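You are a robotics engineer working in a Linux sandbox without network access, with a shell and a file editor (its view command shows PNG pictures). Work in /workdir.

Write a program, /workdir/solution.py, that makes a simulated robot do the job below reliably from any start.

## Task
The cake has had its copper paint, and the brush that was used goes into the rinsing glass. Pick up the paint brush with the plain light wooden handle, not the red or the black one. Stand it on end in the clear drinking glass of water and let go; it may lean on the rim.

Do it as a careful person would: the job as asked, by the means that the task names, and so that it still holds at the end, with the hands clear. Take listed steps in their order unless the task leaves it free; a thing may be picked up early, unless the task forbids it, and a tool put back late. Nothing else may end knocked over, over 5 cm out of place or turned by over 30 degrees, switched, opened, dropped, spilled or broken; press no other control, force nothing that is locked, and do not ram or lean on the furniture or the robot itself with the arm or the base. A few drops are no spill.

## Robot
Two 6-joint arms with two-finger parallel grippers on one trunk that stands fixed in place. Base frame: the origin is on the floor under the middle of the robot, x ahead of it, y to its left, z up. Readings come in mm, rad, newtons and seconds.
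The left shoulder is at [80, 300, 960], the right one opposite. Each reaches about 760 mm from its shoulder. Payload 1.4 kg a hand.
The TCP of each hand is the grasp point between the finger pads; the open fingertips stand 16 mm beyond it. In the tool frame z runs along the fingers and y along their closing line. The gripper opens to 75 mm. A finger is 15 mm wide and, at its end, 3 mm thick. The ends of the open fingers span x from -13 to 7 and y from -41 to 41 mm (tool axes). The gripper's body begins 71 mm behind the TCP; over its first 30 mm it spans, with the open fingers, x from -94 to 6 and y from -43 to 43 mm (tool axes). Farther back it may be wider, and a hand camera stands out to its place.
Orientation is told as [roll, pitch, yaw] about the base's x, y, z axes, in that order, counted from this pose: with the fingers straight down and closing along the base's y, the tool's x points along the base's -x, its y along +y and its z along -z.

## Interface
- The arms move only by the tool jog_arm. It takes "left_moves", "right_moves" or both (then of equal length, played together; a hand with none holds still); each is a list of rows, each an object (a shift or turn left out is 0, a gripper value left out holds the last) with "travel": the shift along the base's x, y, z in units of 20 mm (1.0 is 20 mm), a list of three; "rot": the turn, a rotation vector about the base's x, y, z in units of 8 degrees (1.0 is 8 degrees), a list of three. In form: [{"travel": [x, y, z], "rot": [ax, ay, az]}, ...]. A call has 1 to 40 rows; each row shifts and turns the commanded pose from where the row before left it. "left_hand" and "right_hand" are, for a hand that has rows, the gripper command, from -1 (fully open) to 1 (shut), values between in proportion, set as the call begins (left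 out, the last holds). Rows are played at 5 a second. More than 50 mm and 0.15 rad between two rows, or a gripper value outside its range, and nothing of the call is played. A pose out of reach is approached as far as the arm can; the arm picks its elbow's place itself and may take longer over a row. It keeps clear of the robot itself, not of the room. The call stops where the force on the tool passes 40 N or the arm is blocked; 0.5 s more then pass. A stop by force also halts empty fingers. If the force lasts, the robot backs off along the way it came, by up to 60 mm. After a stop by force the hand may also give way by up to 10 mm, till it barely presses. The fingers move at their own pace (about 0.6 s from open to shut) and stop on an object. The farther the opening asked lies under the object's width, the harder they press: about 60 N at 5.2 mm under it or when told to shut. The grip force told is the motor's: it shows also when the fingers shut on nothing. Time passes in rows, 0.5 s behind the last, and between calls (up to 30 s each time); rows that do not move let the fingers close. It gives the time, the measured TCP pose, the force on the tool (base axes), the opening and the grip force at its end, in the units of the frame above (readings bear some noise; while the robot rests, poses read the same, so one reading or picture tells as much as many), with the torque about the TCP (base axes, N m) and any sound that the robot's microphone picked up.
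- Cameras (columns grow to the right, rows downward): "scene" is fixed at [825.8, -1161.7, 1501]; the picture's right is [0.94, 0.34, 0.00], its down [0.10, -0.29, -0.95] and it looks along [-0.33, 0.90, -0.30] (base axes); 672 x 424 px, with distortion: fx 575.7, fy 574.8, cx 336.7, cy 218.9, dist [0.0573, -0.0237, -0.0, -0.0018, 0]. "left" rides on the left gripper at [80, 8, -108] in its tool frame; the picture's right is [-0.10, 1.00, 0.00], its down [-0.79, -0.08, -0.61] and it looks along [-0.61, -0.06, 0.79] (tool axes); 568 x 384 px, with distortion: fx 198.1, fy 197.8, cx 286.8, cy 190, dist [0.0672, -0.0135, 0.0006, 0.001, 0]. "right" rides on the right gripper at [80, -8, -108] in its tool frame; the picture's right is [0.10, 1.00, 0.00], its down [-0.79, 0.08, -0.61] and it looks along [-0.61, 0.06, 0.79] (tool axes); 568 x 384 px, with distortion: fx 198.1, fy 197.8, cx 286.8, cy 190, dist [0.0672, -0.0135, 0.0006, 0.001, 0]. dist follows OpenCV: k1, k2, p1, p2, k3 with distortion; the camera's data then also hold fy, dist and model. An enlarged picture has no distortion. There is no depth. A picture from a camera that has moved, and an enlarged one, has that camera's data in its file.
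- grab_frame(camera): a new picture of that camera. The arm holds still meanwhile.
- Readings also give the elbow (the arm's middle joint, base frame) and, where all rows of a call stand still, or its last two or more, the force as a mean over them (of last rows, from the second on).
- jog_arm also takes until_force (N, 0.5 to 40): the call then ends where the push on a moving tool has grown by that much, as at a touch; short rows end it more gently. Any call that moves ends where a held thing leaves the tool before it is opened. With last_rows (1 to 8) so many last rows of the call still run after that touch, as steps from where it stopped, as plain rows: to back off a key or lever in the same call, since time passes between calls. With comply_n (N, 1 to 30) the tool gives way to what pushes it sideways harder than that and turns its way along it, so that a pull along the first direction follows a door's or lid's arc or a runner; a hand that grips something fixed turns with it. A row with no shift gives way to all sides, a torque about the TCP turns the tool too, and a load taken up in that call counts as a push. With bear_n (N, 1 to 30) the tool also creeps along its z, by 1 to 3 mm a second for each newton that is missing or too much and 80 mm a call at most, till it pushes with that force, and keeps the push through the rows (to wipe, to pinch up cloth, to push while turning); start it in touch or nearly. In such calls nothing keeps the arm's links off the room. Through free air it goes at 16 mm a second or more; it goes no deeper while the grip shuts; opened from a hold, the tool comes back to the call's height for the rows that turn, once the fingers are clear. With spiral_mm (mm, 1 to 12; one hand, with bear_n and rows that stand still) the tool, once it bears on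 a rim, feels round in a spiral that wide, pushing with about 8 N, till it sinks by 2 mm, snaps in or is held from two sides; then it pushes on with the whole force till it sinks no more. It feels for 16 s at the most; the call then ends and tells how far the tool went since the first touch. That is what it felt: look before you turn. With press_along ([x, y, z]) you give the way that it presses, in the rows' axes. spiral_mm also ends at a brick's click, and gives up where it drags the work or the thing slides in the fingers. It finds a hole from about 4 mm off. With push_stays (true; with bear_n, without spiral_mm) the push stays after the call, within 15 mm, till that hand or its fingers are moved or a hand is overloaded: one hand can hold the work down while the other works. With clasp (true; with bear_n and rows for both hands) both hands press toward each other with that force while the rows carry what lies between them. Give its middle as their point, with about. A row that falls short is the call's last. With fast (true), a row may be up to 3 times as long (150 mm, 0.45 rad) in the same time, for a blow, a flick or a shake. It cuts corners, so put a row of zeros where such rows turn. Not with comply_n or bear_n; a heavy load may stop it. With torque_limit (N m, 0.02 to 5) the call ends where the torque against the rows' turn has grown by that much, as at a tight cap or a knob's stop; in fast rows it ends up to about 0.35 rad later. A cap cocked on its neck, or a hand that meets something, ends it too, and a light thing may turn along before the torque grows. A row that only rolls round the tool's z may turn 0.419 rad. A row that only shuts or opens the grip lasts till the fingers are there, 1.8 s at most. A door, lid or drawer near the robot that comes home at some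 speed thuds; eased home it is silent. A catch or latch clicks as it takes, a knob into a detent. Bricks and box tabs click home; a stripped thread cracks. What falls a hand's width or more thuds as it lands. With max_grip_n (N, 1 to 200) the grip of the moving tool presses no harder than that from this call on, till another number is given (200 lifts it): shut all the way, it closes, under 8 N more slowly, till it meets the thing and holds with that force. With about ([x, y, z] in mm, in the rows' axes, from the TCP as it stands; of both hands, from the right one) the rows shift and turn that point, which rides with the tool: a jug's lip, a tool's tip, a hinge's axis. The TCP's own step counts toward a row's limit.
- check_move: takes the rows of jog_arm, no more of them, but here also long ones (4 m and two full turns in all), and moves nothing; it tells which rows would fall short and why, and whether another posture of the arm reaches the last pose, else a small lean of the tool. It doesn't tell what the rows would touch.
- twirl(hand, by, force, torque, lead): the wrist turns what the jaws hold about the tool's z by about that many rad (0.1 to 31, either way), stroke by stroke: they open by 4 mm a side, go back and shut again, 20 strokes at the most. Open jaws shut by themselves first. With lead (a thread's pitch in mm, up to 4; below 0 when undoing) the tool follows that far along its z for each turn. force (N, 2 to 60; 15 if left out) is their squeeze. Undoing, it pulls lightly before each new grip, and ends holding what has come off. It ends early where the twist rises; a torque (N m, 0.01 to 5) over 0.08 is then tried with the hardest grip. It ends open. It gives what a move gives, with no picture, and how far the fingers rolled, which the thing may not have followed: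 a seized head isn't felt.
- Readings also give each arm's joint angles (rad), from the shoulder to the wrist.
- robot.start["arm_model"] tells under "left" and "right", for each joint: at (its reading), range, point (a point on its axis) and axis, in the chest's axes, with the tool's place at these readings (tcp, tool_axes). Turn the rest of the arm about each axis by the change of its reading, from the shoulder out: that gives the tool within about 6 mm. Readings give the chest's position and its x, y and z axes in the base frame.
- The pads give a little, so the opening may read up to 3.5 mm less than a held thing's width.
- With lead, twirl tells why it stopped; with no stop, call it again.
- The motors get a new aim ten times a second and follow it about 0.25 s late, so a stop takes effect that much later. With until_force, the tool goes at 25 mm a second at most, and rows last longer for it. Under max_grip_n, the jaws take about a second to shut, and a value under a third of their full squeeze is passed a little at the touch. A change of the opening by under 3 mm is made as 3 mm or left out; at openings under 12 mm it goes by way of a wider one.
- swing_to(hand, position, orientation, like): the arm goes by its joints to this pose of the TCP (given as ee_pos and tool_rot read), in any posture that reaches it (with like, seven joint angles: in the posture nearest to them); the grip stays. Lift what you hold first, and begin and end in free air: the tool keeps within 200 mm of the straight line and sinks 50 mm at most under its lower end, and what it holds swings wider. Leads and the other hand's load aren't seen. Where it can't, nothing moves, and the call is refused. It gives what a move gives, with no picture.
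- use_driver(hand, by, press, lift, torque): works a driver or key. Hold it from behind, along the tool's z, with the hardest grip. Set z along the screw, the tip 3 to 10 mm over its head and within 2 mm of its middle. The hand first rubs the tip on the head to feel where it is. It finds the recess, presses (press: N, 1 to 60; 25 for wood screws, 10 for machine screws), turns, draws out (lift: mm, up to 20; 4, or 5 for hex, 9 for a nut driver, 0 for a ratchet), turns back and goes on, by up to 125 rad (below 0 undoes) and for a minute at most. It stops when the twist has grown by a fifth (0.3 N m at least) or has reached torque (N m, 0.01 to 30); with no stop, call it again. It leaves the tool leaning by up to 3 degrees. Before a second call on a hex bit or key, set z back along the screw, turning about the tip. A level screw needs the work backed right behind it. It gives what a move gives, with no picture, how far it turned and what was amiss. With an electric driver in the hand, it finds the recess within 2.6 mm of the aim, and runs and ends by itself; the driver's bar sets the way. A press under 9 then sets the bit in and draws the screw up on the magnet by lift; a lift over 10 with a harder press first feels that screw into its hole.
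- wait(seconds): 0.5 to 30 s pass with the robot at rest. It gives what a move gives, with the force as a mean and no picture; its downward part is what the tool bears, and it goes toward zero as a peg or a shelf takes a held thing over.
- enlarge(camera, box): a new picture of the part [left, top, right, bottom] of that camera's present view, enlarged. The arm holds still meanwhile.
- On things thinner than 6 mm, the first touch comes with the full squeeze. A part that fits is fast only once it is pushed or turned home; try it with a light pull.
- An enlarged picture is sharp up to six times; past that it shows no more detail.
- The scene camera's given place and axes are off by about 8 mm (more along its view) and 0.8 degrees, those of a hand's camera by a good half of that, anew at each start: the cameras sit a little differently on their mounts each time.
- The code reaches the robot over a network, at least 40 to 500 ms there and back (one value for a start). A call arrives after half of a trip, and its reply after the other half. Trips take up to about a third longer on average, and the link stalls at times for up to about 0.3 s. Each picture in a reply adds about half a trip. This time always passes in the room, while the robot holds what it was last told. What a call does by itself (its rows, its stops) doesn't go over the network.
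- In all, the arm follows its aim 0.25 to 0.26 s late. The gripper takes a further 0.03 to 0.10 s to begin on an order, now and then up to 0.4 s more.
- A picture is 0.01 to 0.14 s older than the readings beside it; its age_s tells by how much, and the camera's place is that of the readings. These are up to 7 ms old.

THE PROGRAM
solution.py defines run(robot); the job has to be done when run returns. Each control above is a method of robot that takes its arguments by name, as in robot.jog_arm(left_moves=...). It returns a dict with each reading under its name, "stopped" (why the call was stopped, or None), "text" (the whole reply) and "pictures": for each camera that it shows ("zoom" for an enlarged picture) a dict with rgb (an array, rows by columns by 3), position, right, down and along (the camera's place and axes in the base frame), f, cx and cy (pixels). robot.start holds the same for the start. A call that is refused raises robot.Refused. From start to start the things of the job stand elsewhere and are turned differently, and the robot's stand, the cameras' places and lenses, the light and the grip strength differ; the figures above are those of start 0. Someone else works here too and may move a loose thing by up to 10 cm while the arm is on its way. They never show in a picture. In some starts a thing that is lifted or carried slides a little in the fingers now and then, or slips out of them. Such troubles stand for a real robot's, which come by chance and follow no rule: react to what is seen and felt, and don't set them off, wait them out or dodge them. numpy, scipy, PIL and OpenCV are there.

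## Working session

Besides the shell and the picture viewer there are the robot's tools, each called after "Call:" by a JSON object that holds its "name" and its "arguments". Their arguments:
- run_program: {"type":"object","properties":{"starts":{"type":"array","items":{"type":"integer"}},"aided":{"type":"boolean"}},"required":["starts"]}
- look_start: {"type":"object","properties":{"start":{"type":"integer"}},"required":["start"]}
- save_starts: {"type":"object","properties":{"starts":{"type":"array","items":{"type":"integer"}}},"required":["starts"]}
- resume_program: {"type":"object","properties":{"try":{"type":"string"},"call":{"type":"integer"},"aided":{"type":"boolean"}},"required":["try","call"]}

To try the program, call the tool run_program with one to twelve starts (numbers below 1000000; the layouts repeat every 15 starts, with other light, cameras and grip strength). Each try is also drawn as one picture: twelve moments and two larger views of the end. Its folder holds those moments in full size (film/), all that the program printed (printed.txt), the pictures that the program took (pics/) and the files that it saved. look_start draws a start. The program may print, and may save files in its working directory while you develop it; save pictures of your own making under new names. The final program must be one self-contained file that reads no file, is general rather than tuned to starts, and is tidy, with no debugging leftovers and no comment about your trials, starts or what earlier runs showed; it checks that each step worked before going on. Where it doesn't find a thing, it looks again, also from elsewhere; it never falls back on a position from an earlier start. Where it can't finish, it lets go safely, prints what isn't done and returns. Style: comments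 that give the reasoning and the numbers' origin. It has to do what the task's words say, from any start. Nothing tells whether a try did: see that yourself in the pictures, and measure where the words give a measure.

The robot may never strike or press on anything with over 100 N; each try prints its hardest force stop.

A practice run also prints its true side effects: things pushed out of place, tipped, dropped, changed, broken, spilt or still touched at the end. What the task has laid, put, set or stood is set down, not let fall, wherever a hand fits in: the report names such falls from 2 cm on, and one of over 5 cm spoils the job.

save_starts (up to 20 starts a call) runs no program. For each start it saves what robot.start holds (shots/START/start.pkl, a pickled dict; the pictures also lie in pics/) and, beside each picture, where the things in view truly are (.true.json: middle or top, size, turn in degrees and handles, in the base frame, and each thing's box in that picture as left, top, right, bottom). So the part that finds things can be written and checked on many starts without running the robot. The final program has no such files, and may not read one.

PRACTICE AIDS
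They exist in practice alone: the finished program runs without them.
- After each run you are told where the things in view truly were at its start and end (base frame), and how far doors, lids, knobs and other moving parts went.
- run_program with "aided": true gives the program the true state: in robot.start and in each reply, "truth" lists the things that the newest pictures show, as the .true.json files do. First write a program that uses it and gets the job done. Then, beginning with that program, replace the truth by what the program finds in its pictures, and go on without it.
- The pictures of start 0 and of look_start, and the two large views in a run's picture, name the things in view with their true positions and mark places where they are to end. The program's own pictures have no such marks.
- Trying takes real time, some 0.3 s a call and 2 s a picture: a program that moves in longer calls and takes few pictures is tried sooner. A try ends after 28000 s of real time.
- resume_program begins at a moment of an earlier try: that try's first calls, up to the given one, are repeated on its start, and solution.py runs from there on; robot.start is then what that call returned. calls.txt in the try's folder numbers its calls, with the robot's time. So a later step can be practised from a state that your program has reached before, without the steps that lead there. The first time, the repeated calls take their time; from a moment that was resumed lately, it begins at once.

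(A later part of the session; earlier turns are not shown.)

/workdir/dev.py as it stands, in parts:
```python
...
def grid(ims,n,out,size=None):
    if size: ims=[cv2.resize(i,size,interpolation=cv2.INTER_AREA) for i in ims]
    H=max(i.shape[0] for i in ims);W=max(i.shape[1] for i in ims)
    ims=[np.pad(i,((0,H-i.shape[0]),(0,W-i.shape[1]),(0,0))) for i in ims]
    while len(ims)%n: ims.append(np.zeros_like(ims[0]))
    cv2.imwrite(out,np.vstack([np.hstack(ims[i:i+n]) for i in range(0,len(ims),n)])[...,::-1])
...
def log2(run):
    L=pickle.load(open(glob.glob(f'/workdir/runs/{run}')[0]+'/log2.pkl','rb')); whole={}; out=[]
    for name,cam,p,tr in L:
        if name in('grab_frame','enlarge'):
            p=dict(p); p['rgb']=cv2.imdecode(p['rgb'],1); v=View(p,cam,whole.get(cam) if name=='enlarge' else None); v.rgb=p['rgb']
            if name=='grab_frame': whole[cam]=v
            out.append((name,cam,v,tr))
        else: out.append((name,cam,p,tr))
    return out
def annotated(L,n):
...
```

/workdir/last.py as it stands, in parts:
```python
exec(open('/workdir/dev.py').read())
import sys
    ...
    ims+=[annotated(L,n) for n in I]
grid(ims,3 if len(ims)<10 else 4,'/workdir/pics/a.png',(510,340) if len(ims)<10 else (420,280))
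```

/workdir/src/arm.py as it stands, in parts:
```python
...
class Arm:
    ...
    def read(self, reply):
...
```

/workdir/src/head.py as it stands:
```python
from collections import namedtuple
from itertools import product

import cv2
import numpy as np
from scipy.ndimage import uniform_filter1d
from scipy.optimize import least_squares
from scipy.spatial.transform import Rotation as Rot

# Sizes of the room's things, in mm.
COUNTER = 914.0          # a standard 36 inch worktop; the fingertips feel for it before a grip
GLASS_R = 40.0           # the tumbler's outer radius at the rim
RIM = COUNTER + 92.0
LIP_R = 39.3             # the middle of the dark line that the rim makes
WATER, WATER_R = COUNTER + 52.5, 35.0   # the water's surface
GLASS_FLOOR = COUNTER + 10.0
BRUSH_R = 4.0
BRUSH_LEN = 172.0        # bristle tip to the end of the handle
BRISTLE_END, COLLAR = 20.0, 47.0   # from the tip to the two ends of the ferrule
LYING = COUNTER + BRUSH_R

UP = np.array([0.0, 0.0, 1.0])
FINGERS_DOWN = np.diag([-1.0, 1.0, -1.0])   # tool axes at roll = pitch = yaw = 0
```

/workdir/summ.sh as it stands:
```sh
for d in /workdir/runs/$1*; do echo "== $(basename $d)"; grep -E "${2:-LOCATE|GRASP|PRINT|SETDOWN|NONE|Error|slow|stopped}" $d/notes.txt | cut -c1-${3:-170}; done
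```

Call:
{"name": "run_program", "arguments": {"starts": [24,25,26,27,28,29,30,31,32,33,34], "aided": true}}

```text
start 24: the program ran to its end; ended at 72 s after 76 calls; force stops 0; side effects: none; picture: runs/011_start24/film.png
truly, at the start (base frame, mm): wooden paint brush middle [416.0, -93.0, 918.0], turned -168.0 degrees; rinsing glass middle [560.0, -8.0, 960.0], turned -90.0 degrees; wide black brush middle [614.0, 231.0, 919.0], turned -86.0 degrees; top tool cabinet drawer middle [552.0, 285.0, 779.0], slid to 0.0 (shut 0.0, open 475.0); wide black brush bristles middle [620.0, 141.0, 920.0], turned to 0.4 degrees (shut 0.0, open 55.0); fine red brush middle [656.0, 240.0, 917.0], turned -93.0 degrees; wooden paint brush bristles middle [332.0, -111.0, 918.0], turned to 0.3 degrees (shut 0.0, open 55.0); pink icing comb middle [630.0, -450.0, 915.0], turned -90.0 degrees
truly, at the end (base frame, mm): wooden paint brush middle [584.0, 9.0, 1002.0], turned -147.0 degrees; rinsing glass middle [560.0, -8.0, 960.0], turned -90.0 degrees; wide black brush middle [614.0, 231.0, 919.0], turned -86.0 degrees; wide black brush bristles middle [620.0, 141.0, 920.0], turned to 0.4 degrees (shut 0.0, open 55.0); fine red brush middle [656.0, 240.0, 917.0], turned -93.0 degrees; pink icing comb middle [630.0, -450.0, 915.0], turned -90.0 degrees; top tool cabinet drawer middle [552.0, 285.0, 779.0], slid to 0.0 (shut 0.0, open 475.0); small paint bowl middle [678.0, -78.0, 937.0], turned -90.0 degrees
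truly, parts that move: top tool cabinet drawer slides from 0 (shut) to 475 (open) mm: 0 at the start, 0 to 0 on the way, 0 at the end; wide black brush bristles turns from 0 (shut) to 55 (open) degrees: 0.4 at the start, 0.4 to 0.4 on the way, 0.4 at the end; wooden paint brush bristles turns from 0 (shut) to 55 (open) degrees: 0.3 at the start, -4.6 to 0.8 on the way, 0.1 at the end; fine red brush bristles turns from 0 (shut) to 55 (open) degrees: 0.3 at the start, 0.3 to 0.3 on the way, 0.3 at the end; turntable platter turns from 0 (shut) to 360 (open) degrees: 0 at the start, 0 to 0 on the way, 0 at the end; left base cupboard door turns from 0 (shut) to 108 (open) degrees: 0 at the start, 0 to 0 on the way, 0 at the end
Starting over: the brush has been moved
The wooden brush stands in the glass.

start 25: the program ran to its end; ended at 143 s after 103 calls; force stops 0; side effects: none; picture: runs/011_start25/film.png
truly, at the start (base frame, mm): wooden paint brush middle [433.0, 154.0, 918.0], turned 5.0 degrees; rinsing glass middle [610.0, 162.0, 960.0], turned -90.0 degrees; wooden paint brush bristles middle [518.0, 162.0, 918.0], turned to 0.3 degrees (shut 0.0, open 55.0); top tool cabinet drawer middle [602.0, 385.0, 779.0], slid to 0.0 (shut 0.0, open 475.0); pink icing comb middle [680.0, -350.0, 915.0], turned -90.0 degrees; second tool cabinet drawer middle [602.0, 385.0, 635.0], slid to 0.0 (shut 0.0, open 475.0); fine red brush middle [706.0, 410.0, 917.0], turned -93.0 degrees; left base cupboard door middle [404.0, -142.0, 510.0], turned to 0.0 degrees (shut 0.0, open 108.0)
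truly, at the end (base frame, mm): wooden paint brush middle [588.0, 185.0, 1007.0], turned -63.0 degrees; rinsing glass middle [610.0, 162.0, 960.0], turned -90.0 degrees; wide black brush bristles middle [670.0, 311.0, 920.0], turned to 0.4 degrees (shut 0.0, open 55.0); wide black brush middle [664.0, 401.0, 919.0], turned -86.0 degrees; pink icing comb middle [680.0, -350.0, 915.0], turned -90.0 degrees; fine red brush bristles middle [702.0, 328.0, 917.0], turned to 0.3 degrees (shut 0.0, open 55.0); fine red brush middle [706.0, 410.0, 917.0], turned -93.0 degrees
truly, parts that move: wooden paint brush bristles turns from 0 (shut) to 55 (open) degrees: 0.3 at the start, -0.4 to 0.6 on the way, -0.3 at the end; top tool cabinet drawer slides from 0 (shut) to 475 (open) mm: 0 at the start, 0 to 0 on the way, 0 at the end; second tool cabinet drawer slides from 0 (shut) to 475 (open) mm: 0 at the start, 0 to 0 on the way, 0 at the end; left base cupboard door turns from 0 (shut) to 108 (open) degrees: 0 at the start, 0 to 0 on the way, 0 at the end; fine red brush bristles turns from 0 (shut) to 55 (open) degrees: 0.3 at the start, 0.3 to 0.3 on the way, 0.3 at the end; wide black brush bristles turns from 0 (shut) to 55 (open) degrees: 0.4 at the start, 0.4 to 0.4 on the way, 0.4 at the end; turntable platter turns from 0 (shut) to 360 (open) degrees: 0 at the start, 0 to 0 on the way, 0 at the end
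The wooden brush stands in the glass.

start 26: the program ran to its end; ended at 116 s after 103 calls; force stops 0; side effects: none; picture: runs/011_start26/film.png
truly, at the start (base frame, mm): wooden paint brush middle [488.0, 211.0, 918.0], turned -24.0 degrees; rinsing glass middle [560.0, 30.0, 960.0], turned -90.0 degrees; wide black brush middle [614.0, 269.0, 919.0], turned -86.0 degrees; wide black brush bristles middle [620.0, 179.0, 920.0], turned to 0.4 degrees (shut 0.0, open 55.0); top tool cabinet drawer middle [552.0, 385.0, 779.0], slid to 0.0 (shut 0.0, open 475.0); fine red brush middle [656.0, 278.0, 917.0], turned -93.0 degrees; pink icing comb middle [630.0, -350.0, 915.0], turned -90.0 degrees
truly, at the end (base frame, mm): wooden paint brush middle [582.0, 11.0, 1002.0], turned 135.0 degrees; rinsing glass middle [560.0, 30.0, 960.0], turned -90.0 degrees; wide black brush middle [614.0, 269.0, 919.0], turned -86.0 degrees; pink icing comb middle [630.0, -350.0, 915.0], turned -90.0 degrees; wide black brush bristles middle [620.0, 179.0, 920.0], turned to 0.4 degrees (shut 0.0, open 55.0); fine red brush middle [656.0, 278.0, 917.0], turned -93.0 degrees; fine red brush bristles middle [652.0, 196.0, 917.0], turned to 0.3 degrees (shut 0.0, open 55.0); top tool cabinet drawer middle [552.0, 385.0, 779.0], slid to 0.0 (shut 0.0, open 475.0)
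truly, parts that move: wide black brush bristles turns from 0 (shut) to 55 (open) degrees: 0.4 at the start, 0.4 to 0.4 on the way, 0.4 at the end; top tool cabinet drawer slides from 0 (shut) to 475 (open) mm: 0 at the start, 0 to 0 on the way, 0 at the end; wooden paint brush bristles turns from 0 (shut) to 55 (open) degrees: 0.3 at the start, 0.1 to 0.5 on the way, 0.1 at the end; fine red brush bristles turns from 0 (shut) to 55 (open) degrees: 0.3 at the start, 0.3 to 0.3 on the way, 0.3 at the end; second tool cabinet drawer slides from 0 (shut) to 475 (open) mm: 0 at the start, 0 to 0 on the way, 0 at the end; turntable platter turns from 0 (shut) to 360 (open) degrees: 0 at the start, 0 to 0 on the way, 0 at the end
The wooden brush stands in the glass.

start 27: the program ran to its end; ended at 65 s after 62 calls; force stops 0; side effects: none; picture: runs/011_start27/film.png
truly, at the start (base frame, mm): wooden paint brush middle [372.0, -237.0, 918.0], turned 82.0 degrees; rinsing glass middle [560.0, -193.0, 960.0], turned -90.0 degrees; top tool cabinet drawer middle [552.0, 335.0, 779.0], slid to 0.0 (shut 0.0, open 475.0); wooden paint brush bristles middle [385.0, -152.0, 918.0], turned to 0.3 degrees (shut 0.0, open 55.0); pink icing comb middle [630.0, -400.0, 915.0], turned -90.0 degrees; wide black brush middle [614.0, 46.0, 919.0], turned -86.0 degrees; fine red brush middle [656.0, 55.0, 917.0], turned -93.0 degrees
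truly, at the end (base frame, mm): wooden paint brush middle [588.0, -186.0, 1002.0], turned -163.0 degrees; rinsing glass middle [560.0, -193.0, 960.0], turned -90.0 degrees; pink icing comb middle [630.0, -400.0, 915.0], turned -90.0 degrees; small paint bowl middle [678.0, -263.0, 937.0], turned -90.0 degrees; top tool cabinet drawer middle [552.0, 335.0, 779.0], slid to 0.0 (shut 0.0, open 475.0); wide black brush middle [614.0, 46.0, 919.0], turned -86.0 degrees; wide black brush bristles middle [620.0, -44.0, 920.0], turned to 0.4 degrees (shut 0.0, open 55.0); fine red brush middle [656.0, 55.0, 917.0], turned -93.0 degrees
truly, parts that move: top tool cabinet drawer slides from 0 (shut) to 475 (open) mm: 0 at the start, 0 to 0 on the way, 0 at the end; wooden paint brush bristles turns from 0 (shut) to 55 (open) degrees: 0.3 at the start, 0 to 0.4 on the way, -0 at the end; wide black brush bristles turns from 0 (shut) to 55 (open) degrees: 0.4 at the start, 0.4 to 0.4 on the way, 0.4 at the end; left base cupboard door turns from 0 (shut) to 108 (open) degrees: 0 at the start, 0 to 0 on the way, 0 at the end; turntable platter turns from 0 (shut) to 360 (open) degrees: 0 at the start, 0 to 0 on the way, 0 at the end; fine red brush bristles turns from 0 (shut) to 55 (open) degrees: 0.3 at the start, 0.3 to 0.3 on the way, 0.3 at the end
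The wooden brush stands in the glass.

start 28: the program ran to its end; ended at 84 s after 66 calls; force stops 0; side effects: none; picture: runs/011_start28/film.png
truly, at the start (base frame, mm): wooden paint brush middle [398.0, 88.0, 918.0], turned 129.0 degrees; rinsing glass middle [560.0, 61.0, 960.0], turned -90.0 degrees; wooden paint brush bristles middle [344.0, 154.0, 918.0], turned to 0.3 degrees (shut 0.0, open 55.0); wide black brush middle [614.0, 300.0, 919.0], turned -86.0 degrees; wide black brush bristles middle [620.0, 210.0, 920.0], turned to 0.4 degrees (shut 0.0, open 55.0); top tool cabinet drawer middle [552.0, 285.0, 779.0], slid to 0.0 (shut 0.0, open 475.0); fine red brush middle [656.0, 309.0, 917.0], turned -93.0 degrees; pink icing comb middle [630.0, -450.0, 915.0], turned -90.0 degrees
truly, at the end (base frame, mm): wooden paint brush middle [585.0, 48.0, 1002.0], turned 155.0 degrees; rinsing glass middle [560.0, 61.0, 960.0], turned -90.0 degrees; wide black brush middle [614.0, 300.0, 919.0], turned -86.0 degrees; wide black brush bristles middle [620.0, 210.0, 920.0], turned to 0.4 degrees (shut 0.0, open 55.0); fine red brush middle [656.0, 309.0, 917.0], turned -93.0 degrees; fine red brush bristles middle [652.0, 227.0, 917.0], turned to 0.3 degrees (shut 0.0, open 55.0); pink icing comb middle [630.0, -450.0, 915.0], turned -90.0 degrees; top tool cabinet drawer middle [552.0, 285.0, 779.0], slid to 0.0 (shut 0.0, open 475.0)
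truly, parts that move: wooden paint brush bristles turns from 0 (shut) to 55 (open) degrees: 0.3 at the start, 0 to 0.5 on the way, -0 at the end; wide black brush bristles turns from 0 (shut) to 55 (open) degrees: 0.4 at the start, 0.4 to 0.4 on the way, 0.4 at the end; top tool cabinet drawer slides from 0 (shut) to 475 (open) mm: 0 at the start, 0 to 0 on the way, 0 at the end; fine red brush bristles turns from 0 (shut) to 55 (open) degrees: 0.3 at the start, 0.3 to 0.3 on the way, 0.3 at the end; second tool cabinet drawer slides from 0 (shut) to 475 (open) mm: 0 at the start, 0 to 0 on the way, 0 at the end; turntable platter turns from 0 (shut) to 360 (open) degrees: 0 at the start, 0 to 0 on the way, 0 at the end
The wooden brush stands in the glass.

start 29: the program ran to its end; ended at 70 s after 67 calls; force stops 0; side effects: none; picture: runs/011_start29/film.png
truly, at the start (base frame, mm): wooden paint brush middle [463.0, -21.0, 918.0], turned 102.0 degrees; rinsing glass middle [709.0, -50.0, 960.0], turned -90.0 degrees; wooden paint brush bristles middle [445.0, 63.0, 918.0], turned to 0.3 degrees (shut 0.0, open 55.0); top tool cabinet drawer middle [552.0, 335.0, 779.0], slid to 0.0 (shut 0.0, open 475.0); pink icing comb middle [630.0, -400.0, 915.0], turned -90.0 degrees
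truly, at the end (base frame, mm): wooden paint brush middle [680.0, -47.0, 1003.0], turned -12.0 degrees; rinsing glass middle [709.0, -50.0, 960.0], turned -90.0 degrees; pink icing comb middle [630.0, -400.0, 915.0], turned -90.0 degrees; top tool cabinet drawer middle [552.0, 335.0, 779.0], slid to 0.0 (shut 0.0, open 475.0)
truly, parts that move: wooden paint brush bristles turns from 0 (shut) to 55 (open) degrees: 0.3 at the start, -0.2 to 0.4 on the way, -0.1 at the end; top tool cabinet drawer slides from 0 (shut) to 475 (open) mm: 0 at the start, 0 to 0 on the way, 0 at the end; wide black brush bristles turns from 0 (shut) to 55 (open) degrees: 0.4 at the start, 0.4 to 0.4 on the way, 0.4 at the end; turntable platter turns from 0 (shut) to 360 (open) degrees: 0 at the start, 0 to 0 on the way, 0 at the end; fine red brush bristles turns from 0 (shut) to 55 (open) degrees: 0.3 at the start, 0.3 to 0.3 on the way, 0.3 at the end
The wooden brush stands in the glass.

start 30: the program ran to its end; ended at 72 s after 62 calls; force stops 0; side effects: none; picture: runs/011_start30/film.png
truly, at the start (base frame, mm): wooden paint brush middle [406.0, -35.0, 918.0], turned -146.0 degrees; rinsing glass middle [620.0, -50.0, 960.0], turned -90.0 degrees; top tool cabinet drawer middle [552.0, 335.0, 779.0], slid to 0.0 (shut 0.0, open 475.0); wooden paint brush bristles middle [335.0, -83.0, 918.0], turned to 0.3 degrees (shut 0.0, open 55.0); wide black brush middle [674.0, 189.0, 919.0], turned -86.0 degrees; pink icing comb middle [630.0, -400.0, 915.0], turned -90.0 degrees; fine red brush middle [716.0, 198.0, 917.0], turned -93.0 degrees; wide black brush bristles middle [680.0, 99.0, 920.0], turned to 0.4 degrees (shut 0.0, open 55.0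)
truly, at the end (base frame, mm): wooden paint brush middle [644.0, -33.0, 1002.0], turned -149.0 degrees; rinsing glass middle [620.0, -50.0, 960.0], turned -90.0 degrees; pink icing comb middle [630.0, -400.0, 915.0], turned -90.0 degrees; wide black brush middle [674.0, 189.0, 919.0], turned -86.0 degrees; top tool cabinet drawer middle [552.0, 335.0, 779.0], slid to 0.0 (shut 0.0, open 475.0); fine red brush middle [716.0, 198.0, 917.0], turned -93.0 degrees; wide black brush bristles middle [680.0, 99.0, 920.0], turned to 0.4 degrees (shut 0.0, open 55.0)
truly, parts that move: top tool cabinet drawer slides from 0 (shut) to 475 (open) mm: 0 at the start, 0 to 0 on the way, 0 at the end; wooden paint brush bristles turns from 0 (shut) to 55 (open) degrees: 0.3 at the start, -2.1 to 0.4 on the way, 0.1 at the end; wide black brush bristles turns from 0 (shut) to 55 (open) degrees: 0.4 at the start, 0.4 to 0.4 on the way, 0.4 at the end; turntable platter turns from 0 (shut) to 360 (open) degrees: 0 at the start, 0 to 0 on the way, 0 at the end; fine red brush bristles turns from 0 (shut) to 55 (open) degrees: 0.3 at the start, 0.3 to 0.3 on the way, 0.3 at the end
The wooden brush stands in the glass.

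start 31: the program ran to its end; ended at 67 s after 63 calls; force stops 0; side effects: none; picture: runs/011_start31/film.png
truly, at the start (base frame, mm): wooden paint brush middle [508.0, -132.0, 918.0], turned 114.0 degrees; rinsing glass middle [610.0, -134.0, 960.0], turned -90.0 degrees; wooden paint brush bristles middle [473.0, -54.0, 918.0], turned to 0.3 degrees (shut 0.0, open 55.0); top tool cabinet drawer middle [602.0, 335.0, 779.0], slid to 0.0 (shut 0.0, open 475.0); pink icing comb middle [680.0, -400.0, 915.0], turned -90.0 degrees; second tool cabinet drawer middle [602.0, 335.0, 635.0], slid to 0.0 (shut 0.0, open 475.0); left base cupboard door middle [404.0, -192.0, 510.0], turned to 0.0 degrees (shut 0.0, open 108.0); wide black brush middle [664.0, 105.0, 919.0], turned -86.0 degrees; small paint bowl middle [728.0, -204.0, 937.0], turned -90.0 degrees; fine red brush middle [706.0, 114.0, 917.0], turned -93.0 degrees
truly, at the end (base frame, mm): wooden paint brush middle [638.0, -127.0, 1002.0], turned -166.0 degrees; rinsing glass middle [610.0, -134.0, 960.0], turned -90.0 degrees; pink icing comb middle [680.0, -400.0, 915.0], turned -90.0 degrees; wide black brush middle [664.0, 105.0, 919.0], turned -86.0 degrees; top tool cabinet drawer middle [602.0, 335.0, 779.0], slid to 0.0 (shut 0.0, open 475.0); small paint bowl middle [728.0, -204.0, 937.0], turned -90.0 degrees
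truly, parts that move: wooden paint brush bristles turns from 0 (shut) to 55 (open) degrees: 0.3 at the start, -4.1 to 0.4 on the way, 0 at the end; top tool cabinet drawer slides from 0 (shut) to 475 (open) mm: 0 at the start, 0 to 0 on the way, 0 at the end; second tool cabinet drawer slides from 0 (shut) to 475 (open) mm: 0 at the start, 0 to 0 on the way, 0 at the end; left base cupboard door turns from 0 (shut) to 108 (open) degrees: 0 at the start, 0 to 0 on the way, 0 at the end; wide black brush bristles turns from 0 (shut) to 55 (open) degrees: 0.4 at the start, 0.4 to 0.4 on the way, 0.4 at the end; turntable platter turns from 0 (shut) to 360 (open) degrees: 0 at the start, 0 to 0 on the way, 0 at the end; fine red brush bristles turns from 0 (shut) to 55 (open) degrees: 0.3 at the start, 0.3 to 0.3 on the way, 0.3 at the end
The wooden brush stands in the glass.

start 32: the program ran to its end; ended at 100 s after 79 calls; force stops 0; side effects: none; picture: runs/011_start32/film.png
truly, at the start (base frame, mm): wooden paint brush middle [396.0, -237.0, 918.0], turned 105.0 degrees; rinsing glass middle [560.0, -170.0, 960.0], turned -90.0 degrees; top tool cabinet drawer middle [552.0, 335.0, 779.0], slid to 0.0 (shut 0.0, open 475.0); wooden paint brush bristles middle [373.0, -155.0, 918.0], turned to 0.3 degrees (shut 0.0, open 55.0); wide black brush middle [614.0, 69.0, 919.0], turned -86.0 degrees; pink icing comb middle [630.0, -400.0, 915.0], turned -90.0 degrees; fine red brush middle [656.0, 78.0, 917.0], turned -93.0 degrees
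truly, at the end (base frame, mm): wooden paint brush middle [588.0, -163.0, 1002.0], turned -162.0 degrees; rinsing glass middle [560.0, -170.0, 960.0], turned -90.0 degrees; pink icing comb middle [630.0, -400.0, 915.0], turned -90.0 degrees; small paint bowl middle [678.0, -240.0, 937.0], turned -90.0 degrees; top tool cabinet drawer middle [552.0, 335.0, 779.0], slid to 0.0 (shut 0.0, open 475.0); wide black brush middle [614.0, 69.0, 919.0], turned -86.0 degrees; fine red brush middle [656.0, 78.0, 917.0], turned -93.0 degrees
truly, parts that move: top tool cabinet drawer slides from 0 (shut) to 475 (open) mm: 0 at the start, 0 to 0 on the way, 0 at the end; wooden paint brush bristles turns from 0 (shut) to 55 (open) degrees: 0.3 at the start, 0 to 0.4 on the way, 0 at the end; wide black brush bristles turns from 0 (shut) to 55 (open) degrees: 0.4 at the start, 0.4 to 0.4 on the way, 0.4 at the end; turntable platter turns from 0 (shut) to 360 (open) degrees: 0 at the start, 0 to 0 on the way, 0 at the end; left base cupboard door turns from 0 (shut) to 108 (open) degrees: 0 at the start, 0 to 0 on the way, 0 at the end; fine red brush bristles turns from 0 (shut) to 55 (open) degrees: 0.3 at the start, 0.3 to 0.3 on the way, 0.3 at the end
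Starting over: the brush has been moved
The wooden brush stands in the glass.

start 33: the program ran to its end; ended at 71 s after 63 calls; force stops 0; side effects: none; picture: runs/011_start33/film.png
truly, at the start (base frame, mm): wooden paint brush middle [428.0, -11.0, 918.0], turned -124.0 degrees; rinsing glass middle [610.0, -110.0, 960.0], turned -90.0 degrees; wooden paint brush bristles middle [380.0, -82.0, 918.0], turned to 0.3 degrees (shut 0.0, open 55.0); top tool cabinet drawer middle [602.0, 335.0, 779.0], slid to 0.0 (shut 0.0, open 475.0); pink icing comb middle [680.0, -400.0, 915.0], turned -90.0 degrees; second tool cabinet drawer middle [602.0, 335.0, 635.0], slid to 0.0 (shut 0.0, open 475.0); wide black brush middle [664.0, 129.0, 919.0], turned -86.0 degrees; left base cupboard door middle [404.0, -192.0, 510.0], turned to 0.0 degrees (shut 0.0, open 108.0); fine red brush middle [706.0, 138.0, 917.0], turned -93.0 degrees; small paint bowl middle [728.0, -180.0, 937.0], turned -90.0 degrees; wide black brush bristles middle [670.0, 39.0, 920.0], turned to 0.4 degrees (shut 0.0, open 55.0)
truly, at the end (base frame, mm): wooden paint brush middle [639.0, -104.0, 1003.0], turned -164.0 degrees; rinsing glass middle [610.0, -110.0, 960.0], turned -90.0 degrees; wide black brush middle [664.0, 129.0, 919.0], turned -86.0 degrees; pink icing comb middle [680.0, -400.0, 915.0], turned -90.0 degrees; top tool cabinet drawer middle [602.0, 335.0, 779.0], slid to 0.0 (shut 0.0, open 475.0); fine red brush middle [706.0, 138.0, 917.0], turned -93.0 degrees
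truly, parts that move: wooden paint brush bristles turns from 0 (shut) to 55 (open) degrees: 0.3 at the start, -2.9 to 0.4 on the way, 0.2 at the end; top tool cabinet drawer slides from 0 (shut) to 475 (open) mm: 0 at the start, 0 to 0 on the way, 0 at the end; second tool cabinet drawer slides from 0 (shut) to 475 (open) mm: 0 at the start, 0 to 0 on the way, 0 at the end; left base cupboard door turns from 0 (shut) to 108 (open) degrees: 0 at the start, 0 to 0 on the way, 0 at the end; wide black brush bristles turns from 0 (shut) to 55 (open) degrees: 0.4 at the start, 0.4 to 0.4 on the way, 0.4 at the end; fine red brush bristles turns from 0 (shut) to 55 (open) degrees: 0.3 at the start, 0.3 to 0.3 on the way, 0.3 at the end; turntable platter turns from 0 (shut) to 360 (open) degrees: 0 at the start, 0 to 0 on the way, 0 at the end
The wooden brush stands in the glass.

start 34: the program ran to its end; ended at 75 s after 62 calls; force stops 0; side effects: none; picture: runs/011_start34/film.png
truly, at the start (base frame, mm): wooden paint brush middle [439.0, -31.0, 918.0], turned -134.0 degrees; rinsing glass middle [560.0, -190.0, 960.0], turned -90.0 degrees; top tool cabinet drawer middle [552.0, 285.0, 779.0], slid to 0.0 (shut 0.0, open 475.0); pink icing comb middle [630.0, -450.0, 915.0], turned -90.0 degrees; wooden paint brush bristles middle [380.0, -93.0, 918.0], turned to 0.3 degrees (shut 0.0, open 55.0); wide black brush middle [614.0, 49.0, 919.0], turned -86.0 degrees; fine red brush middle [656.0, 58.0, 917.0], turned -93.0 degrees
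truly, at the end (base frame, mm): wooden paint brush middle [585.0, -205.0, 1002.0], turned 151.0 degrees; rinsing glass middle [560.0, -190.0, 960.0], turned -90.0 degrees; small paint bowl middle [678.0, -260.0, 937.0], turned -90.0 degrees; pink icing comb middle [630.0, -450.0, 915.0], turned -90.0 degrees; top tool cabinet drawer middle [552.0, 285.0, 779.0], slid to 0.0 (shut 0.0, open 475.0); wide black brush middle [614.0, 49.0, 919.0], turned -86.0 degrees; wide black brush bristles middle [620.0, -41.0, 920.0], turned to 0.4 degrees (shut 0.0, open 55.0); fine red brush middle [656.0, 58.0, 917.0], turned -93.0 degrees
truly, parts that move: top tool cabinet drawer slides from 0 (shut) to 475 (open) mm: 0 at the start, 0 to 0 on the way, 0 at the end; wooden paint brush bristles turns from 0 (shut) to 55 (open) degrees: 0.3 at the start, -3.8 to 0.4 on the way, 0 at the end; wide black brush bristles turns from 0 (shut) to 55 (open) degrees: 0.4 at the start, 0.4 to 0.4 on the way, 0.4 at the end; fine red brush bristles turns from 0 (shut) to 55 (open) degrees: 0.3 at the start, 0.3 to 0.3 on the way, 0.3 at the end; second tool cabinet drawer slides from 0 (shut) to 475 (open) mm: 0 at the start, 0 to 0 on the way, 0 at the end; turntable platter turns from 0 (shut) to 360 (open) degrees: 0 at the start, 0 to 0 on the way, 0 at the end
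The wooden brush stands in the glass.
```

```bash
cd /workdir && sh summ.sh 011 'LOCATE|GRASP|PRINT|SETDOWN|NONE|Error|slow|stopped|STANCE' 160
```

```text
== 011_start24
  LOCATE ['scene', 'right', 'left'] chi 10 [ 562.   -5. 1006.] tip-glass [-240.  -99.  -88.] [98. 18. -0.] ERR glass [2. 3. 0.] rel [-1.  6. -0.] 2deg
GRASP right 0.8 True 138 [-94.   0.  34.] roll 0
PRINT Starting over: the brush has been moved
  LOCATE ['scene', 'right', 'left'] chi 10 [ 561.   -7. 1006.] tip-glass [-224. -139.  -88.] [ 99. -13.  -0.] ERR glass [1. 1. 0.] rel [ 0.  6. -0.] 2deg
GRASP right 0.3 True 138 [-98.  -0.  18.] roll -0
  LOCATE ['left', 'scene'] chi 5 [ 557.   -8. 1006.] tip-glass [-75. -59.  54.] [33. 28. 90.] ERR glass [-3.  0.  0.] rel [ 1. -0. -2.] 1deg
  LOCATE ['left', 'scene'] chi 4 [ 560.   -6. 1006.] tip-glass [ 4.  1. 35.] [32. 17. 93.] ERR glass [-0.  2.  0.] rel [ 0. -0.  0.] 3deg
  LOCATE ['left', 'scene'] chi 2 [ 559.   -4. 1006.] tip-glass [  0.   1. -36.] [35. 17. 92.] ERR glass [-1.  4.  0.] rel [-1.  2.  1.] 4deg
    STANCE scene 1.00
    STANCE left 1.00
PRINT The wooden brush stands in the glass.
== 011_start25
  LOCATE ['scene', 'right', 'left'] chi 10 [ 612.  162. 1006.] tip-glass [-83.   0. -89.] [-100.   -9.    0.] ERR glass [2. 0. 0.] rel [-2. -1. -1.] 0deg
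GRASP left 4.2 False 90 [ 98.   0. -17.] roll -0
SETDOWN [443. 163. 928.]
  LOCATE ['scene', 'right', 'left'] chi 9 [ 612.  168. 1006.] tip-glass [-161.  -90.  -88.] [ -9. 100.  -0.] ERR glass [2. 6. 0.] rel [-2.  1. -0.] 0deg
GRASP left 0.3 True 138 [-100.   -0.   -9.] roll -0
  LOCATE ['right', 'scene'] chi 6 [ 617.  159. 1006.] tip-glass [-92.  31.  58.] [31. 22. 92.] ERR glass [ 7. -3.  0.] rel [-1.  2.  1.] 0deg
    TRACE right NONE {'tone': 0.22, 'scale': 1.02, 'bristles': array([11., 13., 20.]), 'ferrule': array([-11.,  -8.,  27.]), 'handle': array([ 17., -35., 116.])
  LOCATE ['right', 'scene'] chi 6 [ 618.  158. 1006.] tip-glass [-1.  6. 35.] [ 9. 41. 91.] ERR glass [ 8. -4.  0.] rel [-0.  1.  2.] 1deg
  LOCATE ['right', 'scene'] chi 4 [ 618.  161. 1006.] tip-glass [  3.   7. -25.] [ 8. 35. 93.] ERR glass [ 8. -1.  0.] rel [1. 4. 1.] 3deg
    STANCE scene 1.00
    STANCE right 1.00
PRINT The wooden brush stands in the glass.
== 011_start26
    TRACE scene NONE {'tone': 0.21, 'scale': -1.01, 'bristles': array([-0., -0., -0.]), 'ferrule': array([-1., -1.,  4.]), 'handle': array([ 60., -37., 125.])}
    TRACE scene NONE {}
    TRACE scene NONE {}
    TRACE right NONE {}
    TRACE right NONE {'tone': 0.22, 'scale': 0.5, 'bristles': array([-9., -6., 20.]), 'ferrule': array([-12.,  -8.,  27.]), 'handle': array([ 46.,  37., 125.])}
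  LOCATE ['scene', 'right', 'left'] chi 6 [ 573.   35. 1006.] tip-glass [ 13. 142. -88.] [-92.  40.  -0.] ERR glass [13.  5.  0.] rel [-3.  0.  0.] 0deg
GRASP left 4.4 False 105 [ 98.   0. -17.] roll 0
SETDOWN [473. 212. 928.]
    TRACE right NONE {'tone': 0.21, 'scale': -1.12, 'bristles': array([ 3.,  3., 20.]), 'ferrule': array([-2., -8., 27.]), 'handle': array([ 60., -37., 125.])}
    TRACE right NONE {'tone': 0.21, 'scale': -1.1, 'bristles': array([ 3.,  3., 20.]), 'ferrule': array([-2., -8., 27.]), 'handle': array([ 59., -37., 125.])}
  LOCATE ['scene', 'right', 'left'] chi 6 [ 569.   20. 1006.] tip-glass [-14. 281. -88.] [-59. -81.  -0.] ERR glass [  9. -10.   0.] rel [-2.  4. -0.] 1deg
GRASP left 0.5 True 138 [-100.   -0.    0.] roll 5
  LOCATE ['right', 'scene'] chi 5 [ 572.   31. 1006.] tip-glass [-76.  29.  72.] [37. 20. 91.] ERR glass [12.  1.  0.] rel [-4. -2.  4.] 2deg
  LOCATE ['right', 'scene'] chi 3 [ 569.   26. 1006.] tip-glass [12.  5. 36.] [ 20. -10.  98.] ERR glass [ 9. -4.  0.] rel [0. 1. 1.] 2deg
  LOCATE ['right', 'scene'] chi 3 [ 569.   28. 1006.] tip-glass [ -1.  -2. -38.] [ 22. -11.  97.] ERR glass [ 9. -2.  0.] rel [-0. -1.  1.] 2deg
    STANCE scene 1.00
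    STANCE right 1.00
PRINT The wooden brush stands in the glass.
== 011_start27
  LOCATE ['scene', 'right', 'left'] chi 5 [ 560. -194. 1006.] tip-glass [-174.   55.  -88.] [-15. -99.  -0.] ERR glass [ 0. -1.  0.] rel [-1.  3. -0.] 0deg
GRASP right 0.0 True 138 [-100.    0.    0.] roll 0
  LOCATE ['left', 'scene'] chi 1 [ 558. -189. 1006.] tip-glass [-101.  -24.   43.] [44.  6. 90.] ERR glass [-2.  4.  0.] rel [-1.  2.  1.] 2deg
  LOCATE ['left', 'scene'] chi 2 [ 558. -188. 1006.] tip-glass [ 7. -1. 33.] [37.  9. 92.] ERR glass [-2.  5.  0.] rel [1. 1. 2.] 2deg
  LOCATE ['left', 'scene'] chi 2 [ 556. -191. 1006.] tip-glass [  3.  -1. -34.] [39. 12. 91.] ERR glass [-4.  2.  0.] rel [ 1. -1.  1.] 1deg
    STANCE scene 1.00
    STANCE left 1.00
PRINT The wooden brush stands in the glass.
== 011_start28
  LOCATE ['scene', 'right', 'left'] chi 6 [ 560.   60. 1006.] tip-glass [-223.  100.  -88.] [ 63. -78.  -0.] ERR glass [-0. -1.  0.] rel [-0. -3. -0.] 0deg
GRASP left 0.6 True 138 [-98.   0.  17.] roll 5
  LOCATE ['right', 'scene'] chi 5 [ 569.   59. 1006.] tip-glass [-96.  39.  79.] [ 39. -17.  91.] ERR glass [ 9. -2.  0.] rel [ 1.  3. -0.] 1deg
    TRACE right NONE {'tone': 0.22, 'scale': 1.01, 'bristles': array([ 8.,  7., 20.]), 'ferrule': array([-10.,  -8.,  27.]), 'handle': array([ 29., -37., 125.])
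  LOCATE ['right', 'scene'] chi 3 [ 570.   62. 1006.] tip-glass [ 4. -6. 34.] [23. -9. 97.] ERR glass [10.  1.  0.] rel [ 0. -0.  2.] 1deg
  LOCATE ['right', 'scene'] chi 4 [ 569.   62. 1006.] tip-glass [  2.  -2. -22.] [22. -9. 97.] ERR glass [9. 1. 0.] rel [-0. -1.  2.] 1deg
    STANCE scene 1.00
    STANCE right 1.00
PRINT The wooden brush stands in the glass.
== 011_start29
    TRACE scene NONE {'tone': 0.22, 'scale': -1.1, 'bristles': array([ 3.,  4., 20.]), 'ferrule': array([-4., -8., 27.]), 'handle': array([ 61., -37., 125.])}
    TRACE scene NONE {'tone': 0.19, 'scale': 0.72, 'bristles': array([-0.,  2.,  3.]), 'ferrule': array([0., 0., 0.]), 'handle': array([36., 62., 92.])}
    TRACE scene NONE {'tone': 0.22, 'scale': -1.05, 'bristles': array([ 4.,  5., 20.]), 'ferrule': array([-5., -8., 27.]), 'handle': array([ 60., -37., 125.])}
  LOCATE ['scene', 'right', 'left'] chi 6 [ 698.  -44. 1006.] tip-glass [-260.  126.  -88.] [ 22. -98.  -0.] ERR glass [-11.   6.   0.] rel [7. 2. 0.] 0deg
GRASP right 1.2 True 138 [-100.   -0.   -9.] roll 5
  LOCATE ['left', 'scene'] chi 3 [ 713.  -53. 1006.] tip-glass [-102.  -36.   78.] [ 13. -38.  92.] ERR glass [ 4. -3.  0.] rel [ 3. -8.  5.] 2deg
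  LOCATE ['left', 'scene'] chi 2 [ 713.  -49. 1006.] tip-glass [-1. -3. 38.] [-13.  23.  96.] ERR glass [4. 1. 0.] rel [0. 2. 1.] 2deg
  LOCATE ['left', 'scene'] chi 3 [ 713.  -47. 1006.] tip-glass [  2.  -0. -22.] [-14.  23.  96.] ERR glass [4. 3. 0.] rel [-1.  1.  2.] 1deg
    STANCE scene 1.00
    STANCE left 1.00
PRINT The wooden brush stands in the glass.
== 011_start30
  LOCATE ['scene', 'right', 'left'] chi 11 [ 626.  -56. 1006.] tip-glass [-294.  -32.  -88.] [84. 55. -0.] ERR glass [ 6. -6.  0.] rel [ 1.  8. -0.] 1deg
GRASP right 0.4 True 138 [-97.  -0.  26.] roll 0
  LOCATE ['left', 'scene'] chi 5 [ 621.  -43. 1006.] tip-glass [-79. -47.  57.] [38. 15. 91.] ERR glass [1. 7. 0.] rel [-1. -1. -1.] 4deg
  LOCATE ['left', 'scene'] chi 5 [ 620.  -37. 1006.] tip-glass [ 6. -4. 40.] [35. 12. 93.] ERR glass [ 0. 13.  0.] rel [-0. -2.  2.] 6deg
  LOCATE ['left', 'scene'] chi 4 [ 620.  -44. 1006.] tip-glass [  3.   5. -42.] [37. 15. 92.] ERR glass [0. 6. 0.] rel [-0.  3.  1.] 5deg
    STANCE scene 1.00
    STANCE left 1.00
PRINT The wooden brush stands in the glass.
== 011_start31
  LOCATE ['scene', 'right', 'left'] chi 4 [ 611. -143. 1006.] tip-glass [-139.   92.  -88.] [ 41. -91.   0.] ERR glass [ 1. -9.  0.] rel [ 3.  2. -0.] 0deg
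GRASP right 3.0 True 138 [-98.   0.  17.] roll 15
  LOCATE ['left', 'scene'] chi 3 [ 602. -136. 1006.] tip-glass [-92. -28.  48.] [43.  6. 90.] ERR glass [-8. -2.  0.] rel [ 1.  1. -0.] 0deg
  LOCATE ['left', 'scene'] chi 5 [ 604. -136. 1006.] tip-glass [ 3.  0. 33.] [37. 10. 92.] ERR glass [-6. -2.  0.] rel [-1.  0.  1.] 0deg
  LOCATE ['left', 'scene'] chi 3 [ 603. -137. 1006.] tip-glass [  2.  -0. -36.] [39. 12. 91.] ERR glass [-7. -3.  0.] rel [-0.  0.  1.] 0deg
    STANCE scene 1.00
    STANCE left 1.00
PRINT The wooden brush stands in the glass.
== 011_start32
  LOCATE ['scene', 'right', 'left'] chi 6 [ 569. -176. 1006.] tip-glass [-190.   29.  -88.] [ 25. -97.  -0.] ERR glass [ 9. -6.  0.] rel [-0.  3.  0.] 1deg
GRASP right 0.2 True 138 [-100.    0.    9.] roll 0
PRINT Starting over: the brush has been moved
    TRACE right NONE {'tone': 0.22, 'scale': -1.01, 'bristles': array([11., 13., 20.]), 'ferrule': array([-8., -8., 27.]), 'handle': array([13., -8., 28.])}
  LOCATE ['scene', 'right', 'left'] chi 4 [ 567. -180. 1006.] tip-glass [-199.  -24.  -88.] [   9. -100.    0.] ERR glass [  7. -10.   0.] rel [-2.  4. -0.] 1de
GRASP right 0.1 True 138 [-100.    0.    9.] roll 0
  LOCATE ['left', 'scene'] chi 3 [ 570. -171. 1006.] tip-glass [-97. -27.  59.] [43.  4. 90.] ERR glass [10. -1.  0.] rel [-1.  1.  3.] 1deg
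  LOCATE ['left', 'scene'] chi 2 [ 569. -172. 1006.] tip-glass [ 5.  1. 31.] [37. 12. 92.] ERR glass [ 9. -2.  0.] rel [ 1. -1.  2.] 1deg
  LOCATE ['left', 'scene'] chi 2 [ 569. -173. 1006.] tip-glass [  4.   1. -30.] [38. 12. 92.] ERR glass [ 9. -3.  0.] rel [ 0. -0.  2.] 1deg
    STANCE scene 1.00
    STANCE left 1.00
PRINT The wooden brush stands in the glass.
== 011_start33
  LOCATE ['scene', 'right', 'left'] chi 7 [ 610. -108. 1006.] tip-glass [-238.   18.  -88.] [56. 83. -0.] ERR glass [-0.  2.  0.] rel [-1. -1. -0.] 0deg
GRASP right 0.7 True 138 [-94.  -0.  34.] roll 0
  LOCATE ['left', 'scene'] chi 4 [ 615. -116. 1006.] tip-glass [-96. -29.  67.] [38. 20. 90.] ERR glass [ 5. -6.  0.] rel [ 1. -0.  2.] 2deg
  LOCATE ['left', 'scene'] chi 3 [ 613. -118. 1006.] tip-glass [ 4. -0. 29.] [37. 13. 92.] ERR glass [ 3. -8.  0.] rel [1. 2. 1.] 2deg
  LOCATE ['left', 'scene'] chi 4 [ 613. -116. 1006.] tip-glass [  1.  -2. -19.] [38. 13. 92.] ERR glass [ 3. -6.  0.] rel [0. 1. 2.] 1deg
    STANCE scene 1.00
    STANCE left 1.00
PRINT The wooden brush stands in the glass.
== 011_start34
    TRACE scene NONE {'tone': 0.2, 'scale': 0.98, 'bristles': array([ 3.,  4., 20.]), 'ferrule': array([-5., -8., 27.]), 'handle': array([ 59., -37., 125.])}
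    TRACE scene NONE {'tone': 0.2, 'scale': 0.99, 'bristles': array([ 4.,  4., 20.]), 'ferrule': array([-5., -8., 27.]), 'handle': array([ 59., -37., 125.])}
    TRACE scene NONE {'tone': 0.22, 'scale': 0.5, 'bristles': array([-2., -6., 20.]), 'ferrule': array([-11.,  -8.,  27.]), 'handle': array([ 34.,   9., 125.])}
  LOCATE ['scene', 'right', 'left'] chi 6 [ 574. -182. 1006.] tip-glass [-191.   85.  -88.] [68. 73.  0.] ERR glass [14.  8.  0.] rel [-4. -4. -0.] 1deg
GRASP right 0.6 True 138 [-94.   0.  34.] roll 0
  LOCATE ['left', 'scene'] chi 6 [ 559. -190. 1006.] tip-glass [-93.  -9.  48.] [43.  4. 90.] ERR glass [-1.  0.  0.] rel [-1. -1.  0.] 2deg
  LOCATE ['left', 'scene'] chi 7 [ 558. -193. 1006.] tip-glass [ 3. -2. 28.] [ 34. -21.  92.] ERR glass [-2. -3.  0.] rel [1. 1. 2.] 2deg
  LOCATE ['left', 'scene'] chi 9 [ 557. -194. 1006.] tip-glass [  5.  -2. -17.] [ 33. -20.  92.] ERR glass [-3. -4.  0.] rel [1. 1. 2.] 1deg
    STANCE scene 1.00
    STANCE left 1.00
PRINT The wooden brush stands in the glass.
```

View /workdir/runs/011_start25/film.png

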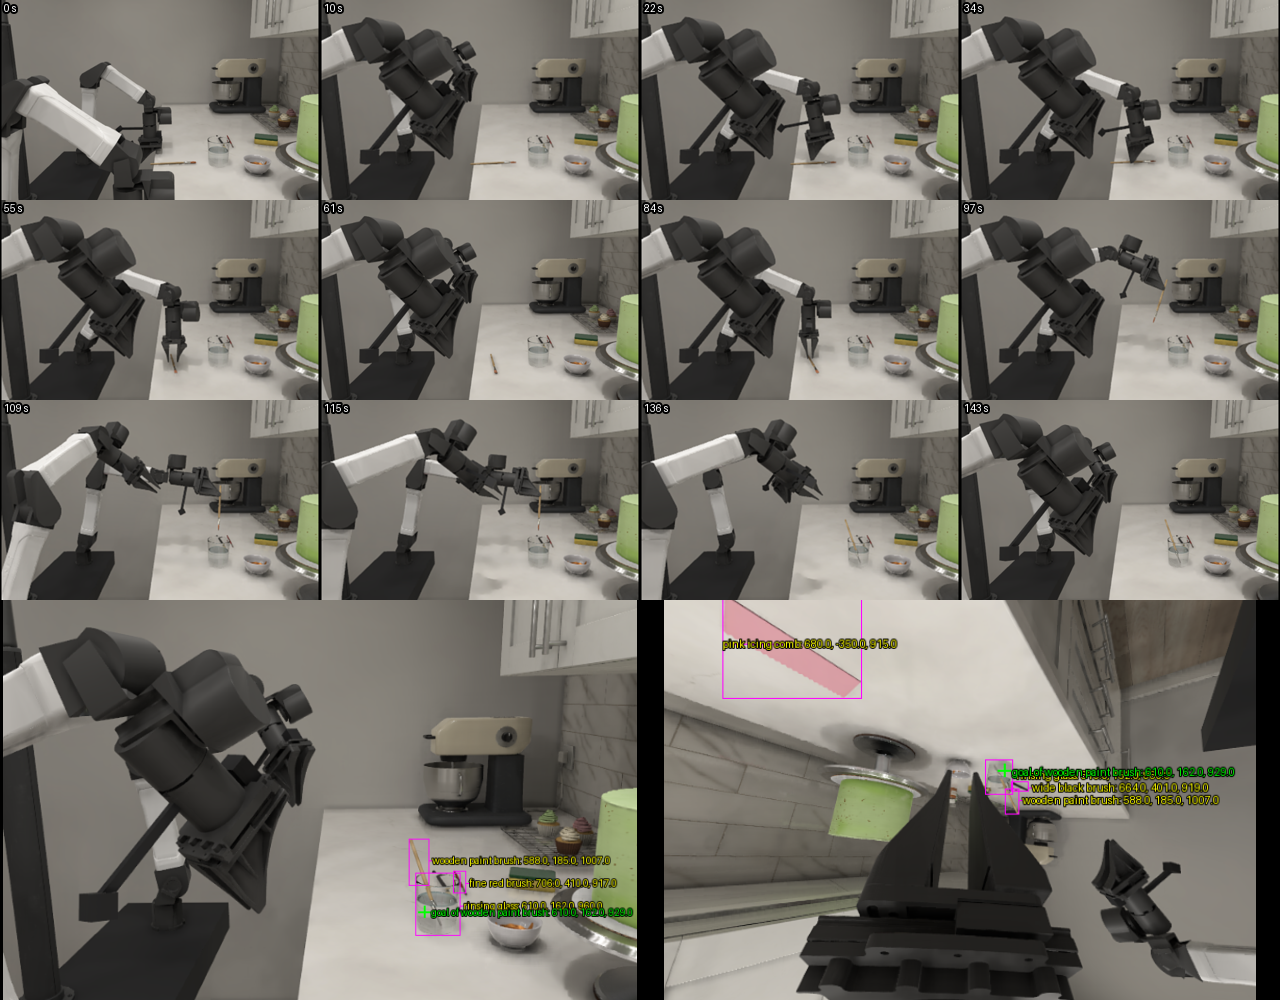

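```bash
cd /workdir && cat > none.py <<'EOF'
exec(open('/workdir/dev.py').read())
import sys
ims=[]
for d in sorted(glob.glob('/workdir/runs/'+sys.argv[1]+'*')):
    run=os.path.basename(d); L=log2(run); last=None
    for n in range(len(L)):
        if L[n][0]=='trace' and L[n][2][3] is None and L[n-1][0] in('grab_frame','enlarge'):
            if last is not None and n-last<=2 and len(sys.argv)<3: last=n; continue
            last=n; im=annotated(L,n-1); cv2.putText(im,run[9:],(5,75),0,0.9,(0,255,0),2); ims.append(im)
grid(ims[:16],3 if len(ims)<10 else 4,'/workdir/pics/a.png',(510,340) if len(ims)<10 else (420,280))
EOF
python3 none.py 011
```

```text
(no output)
```

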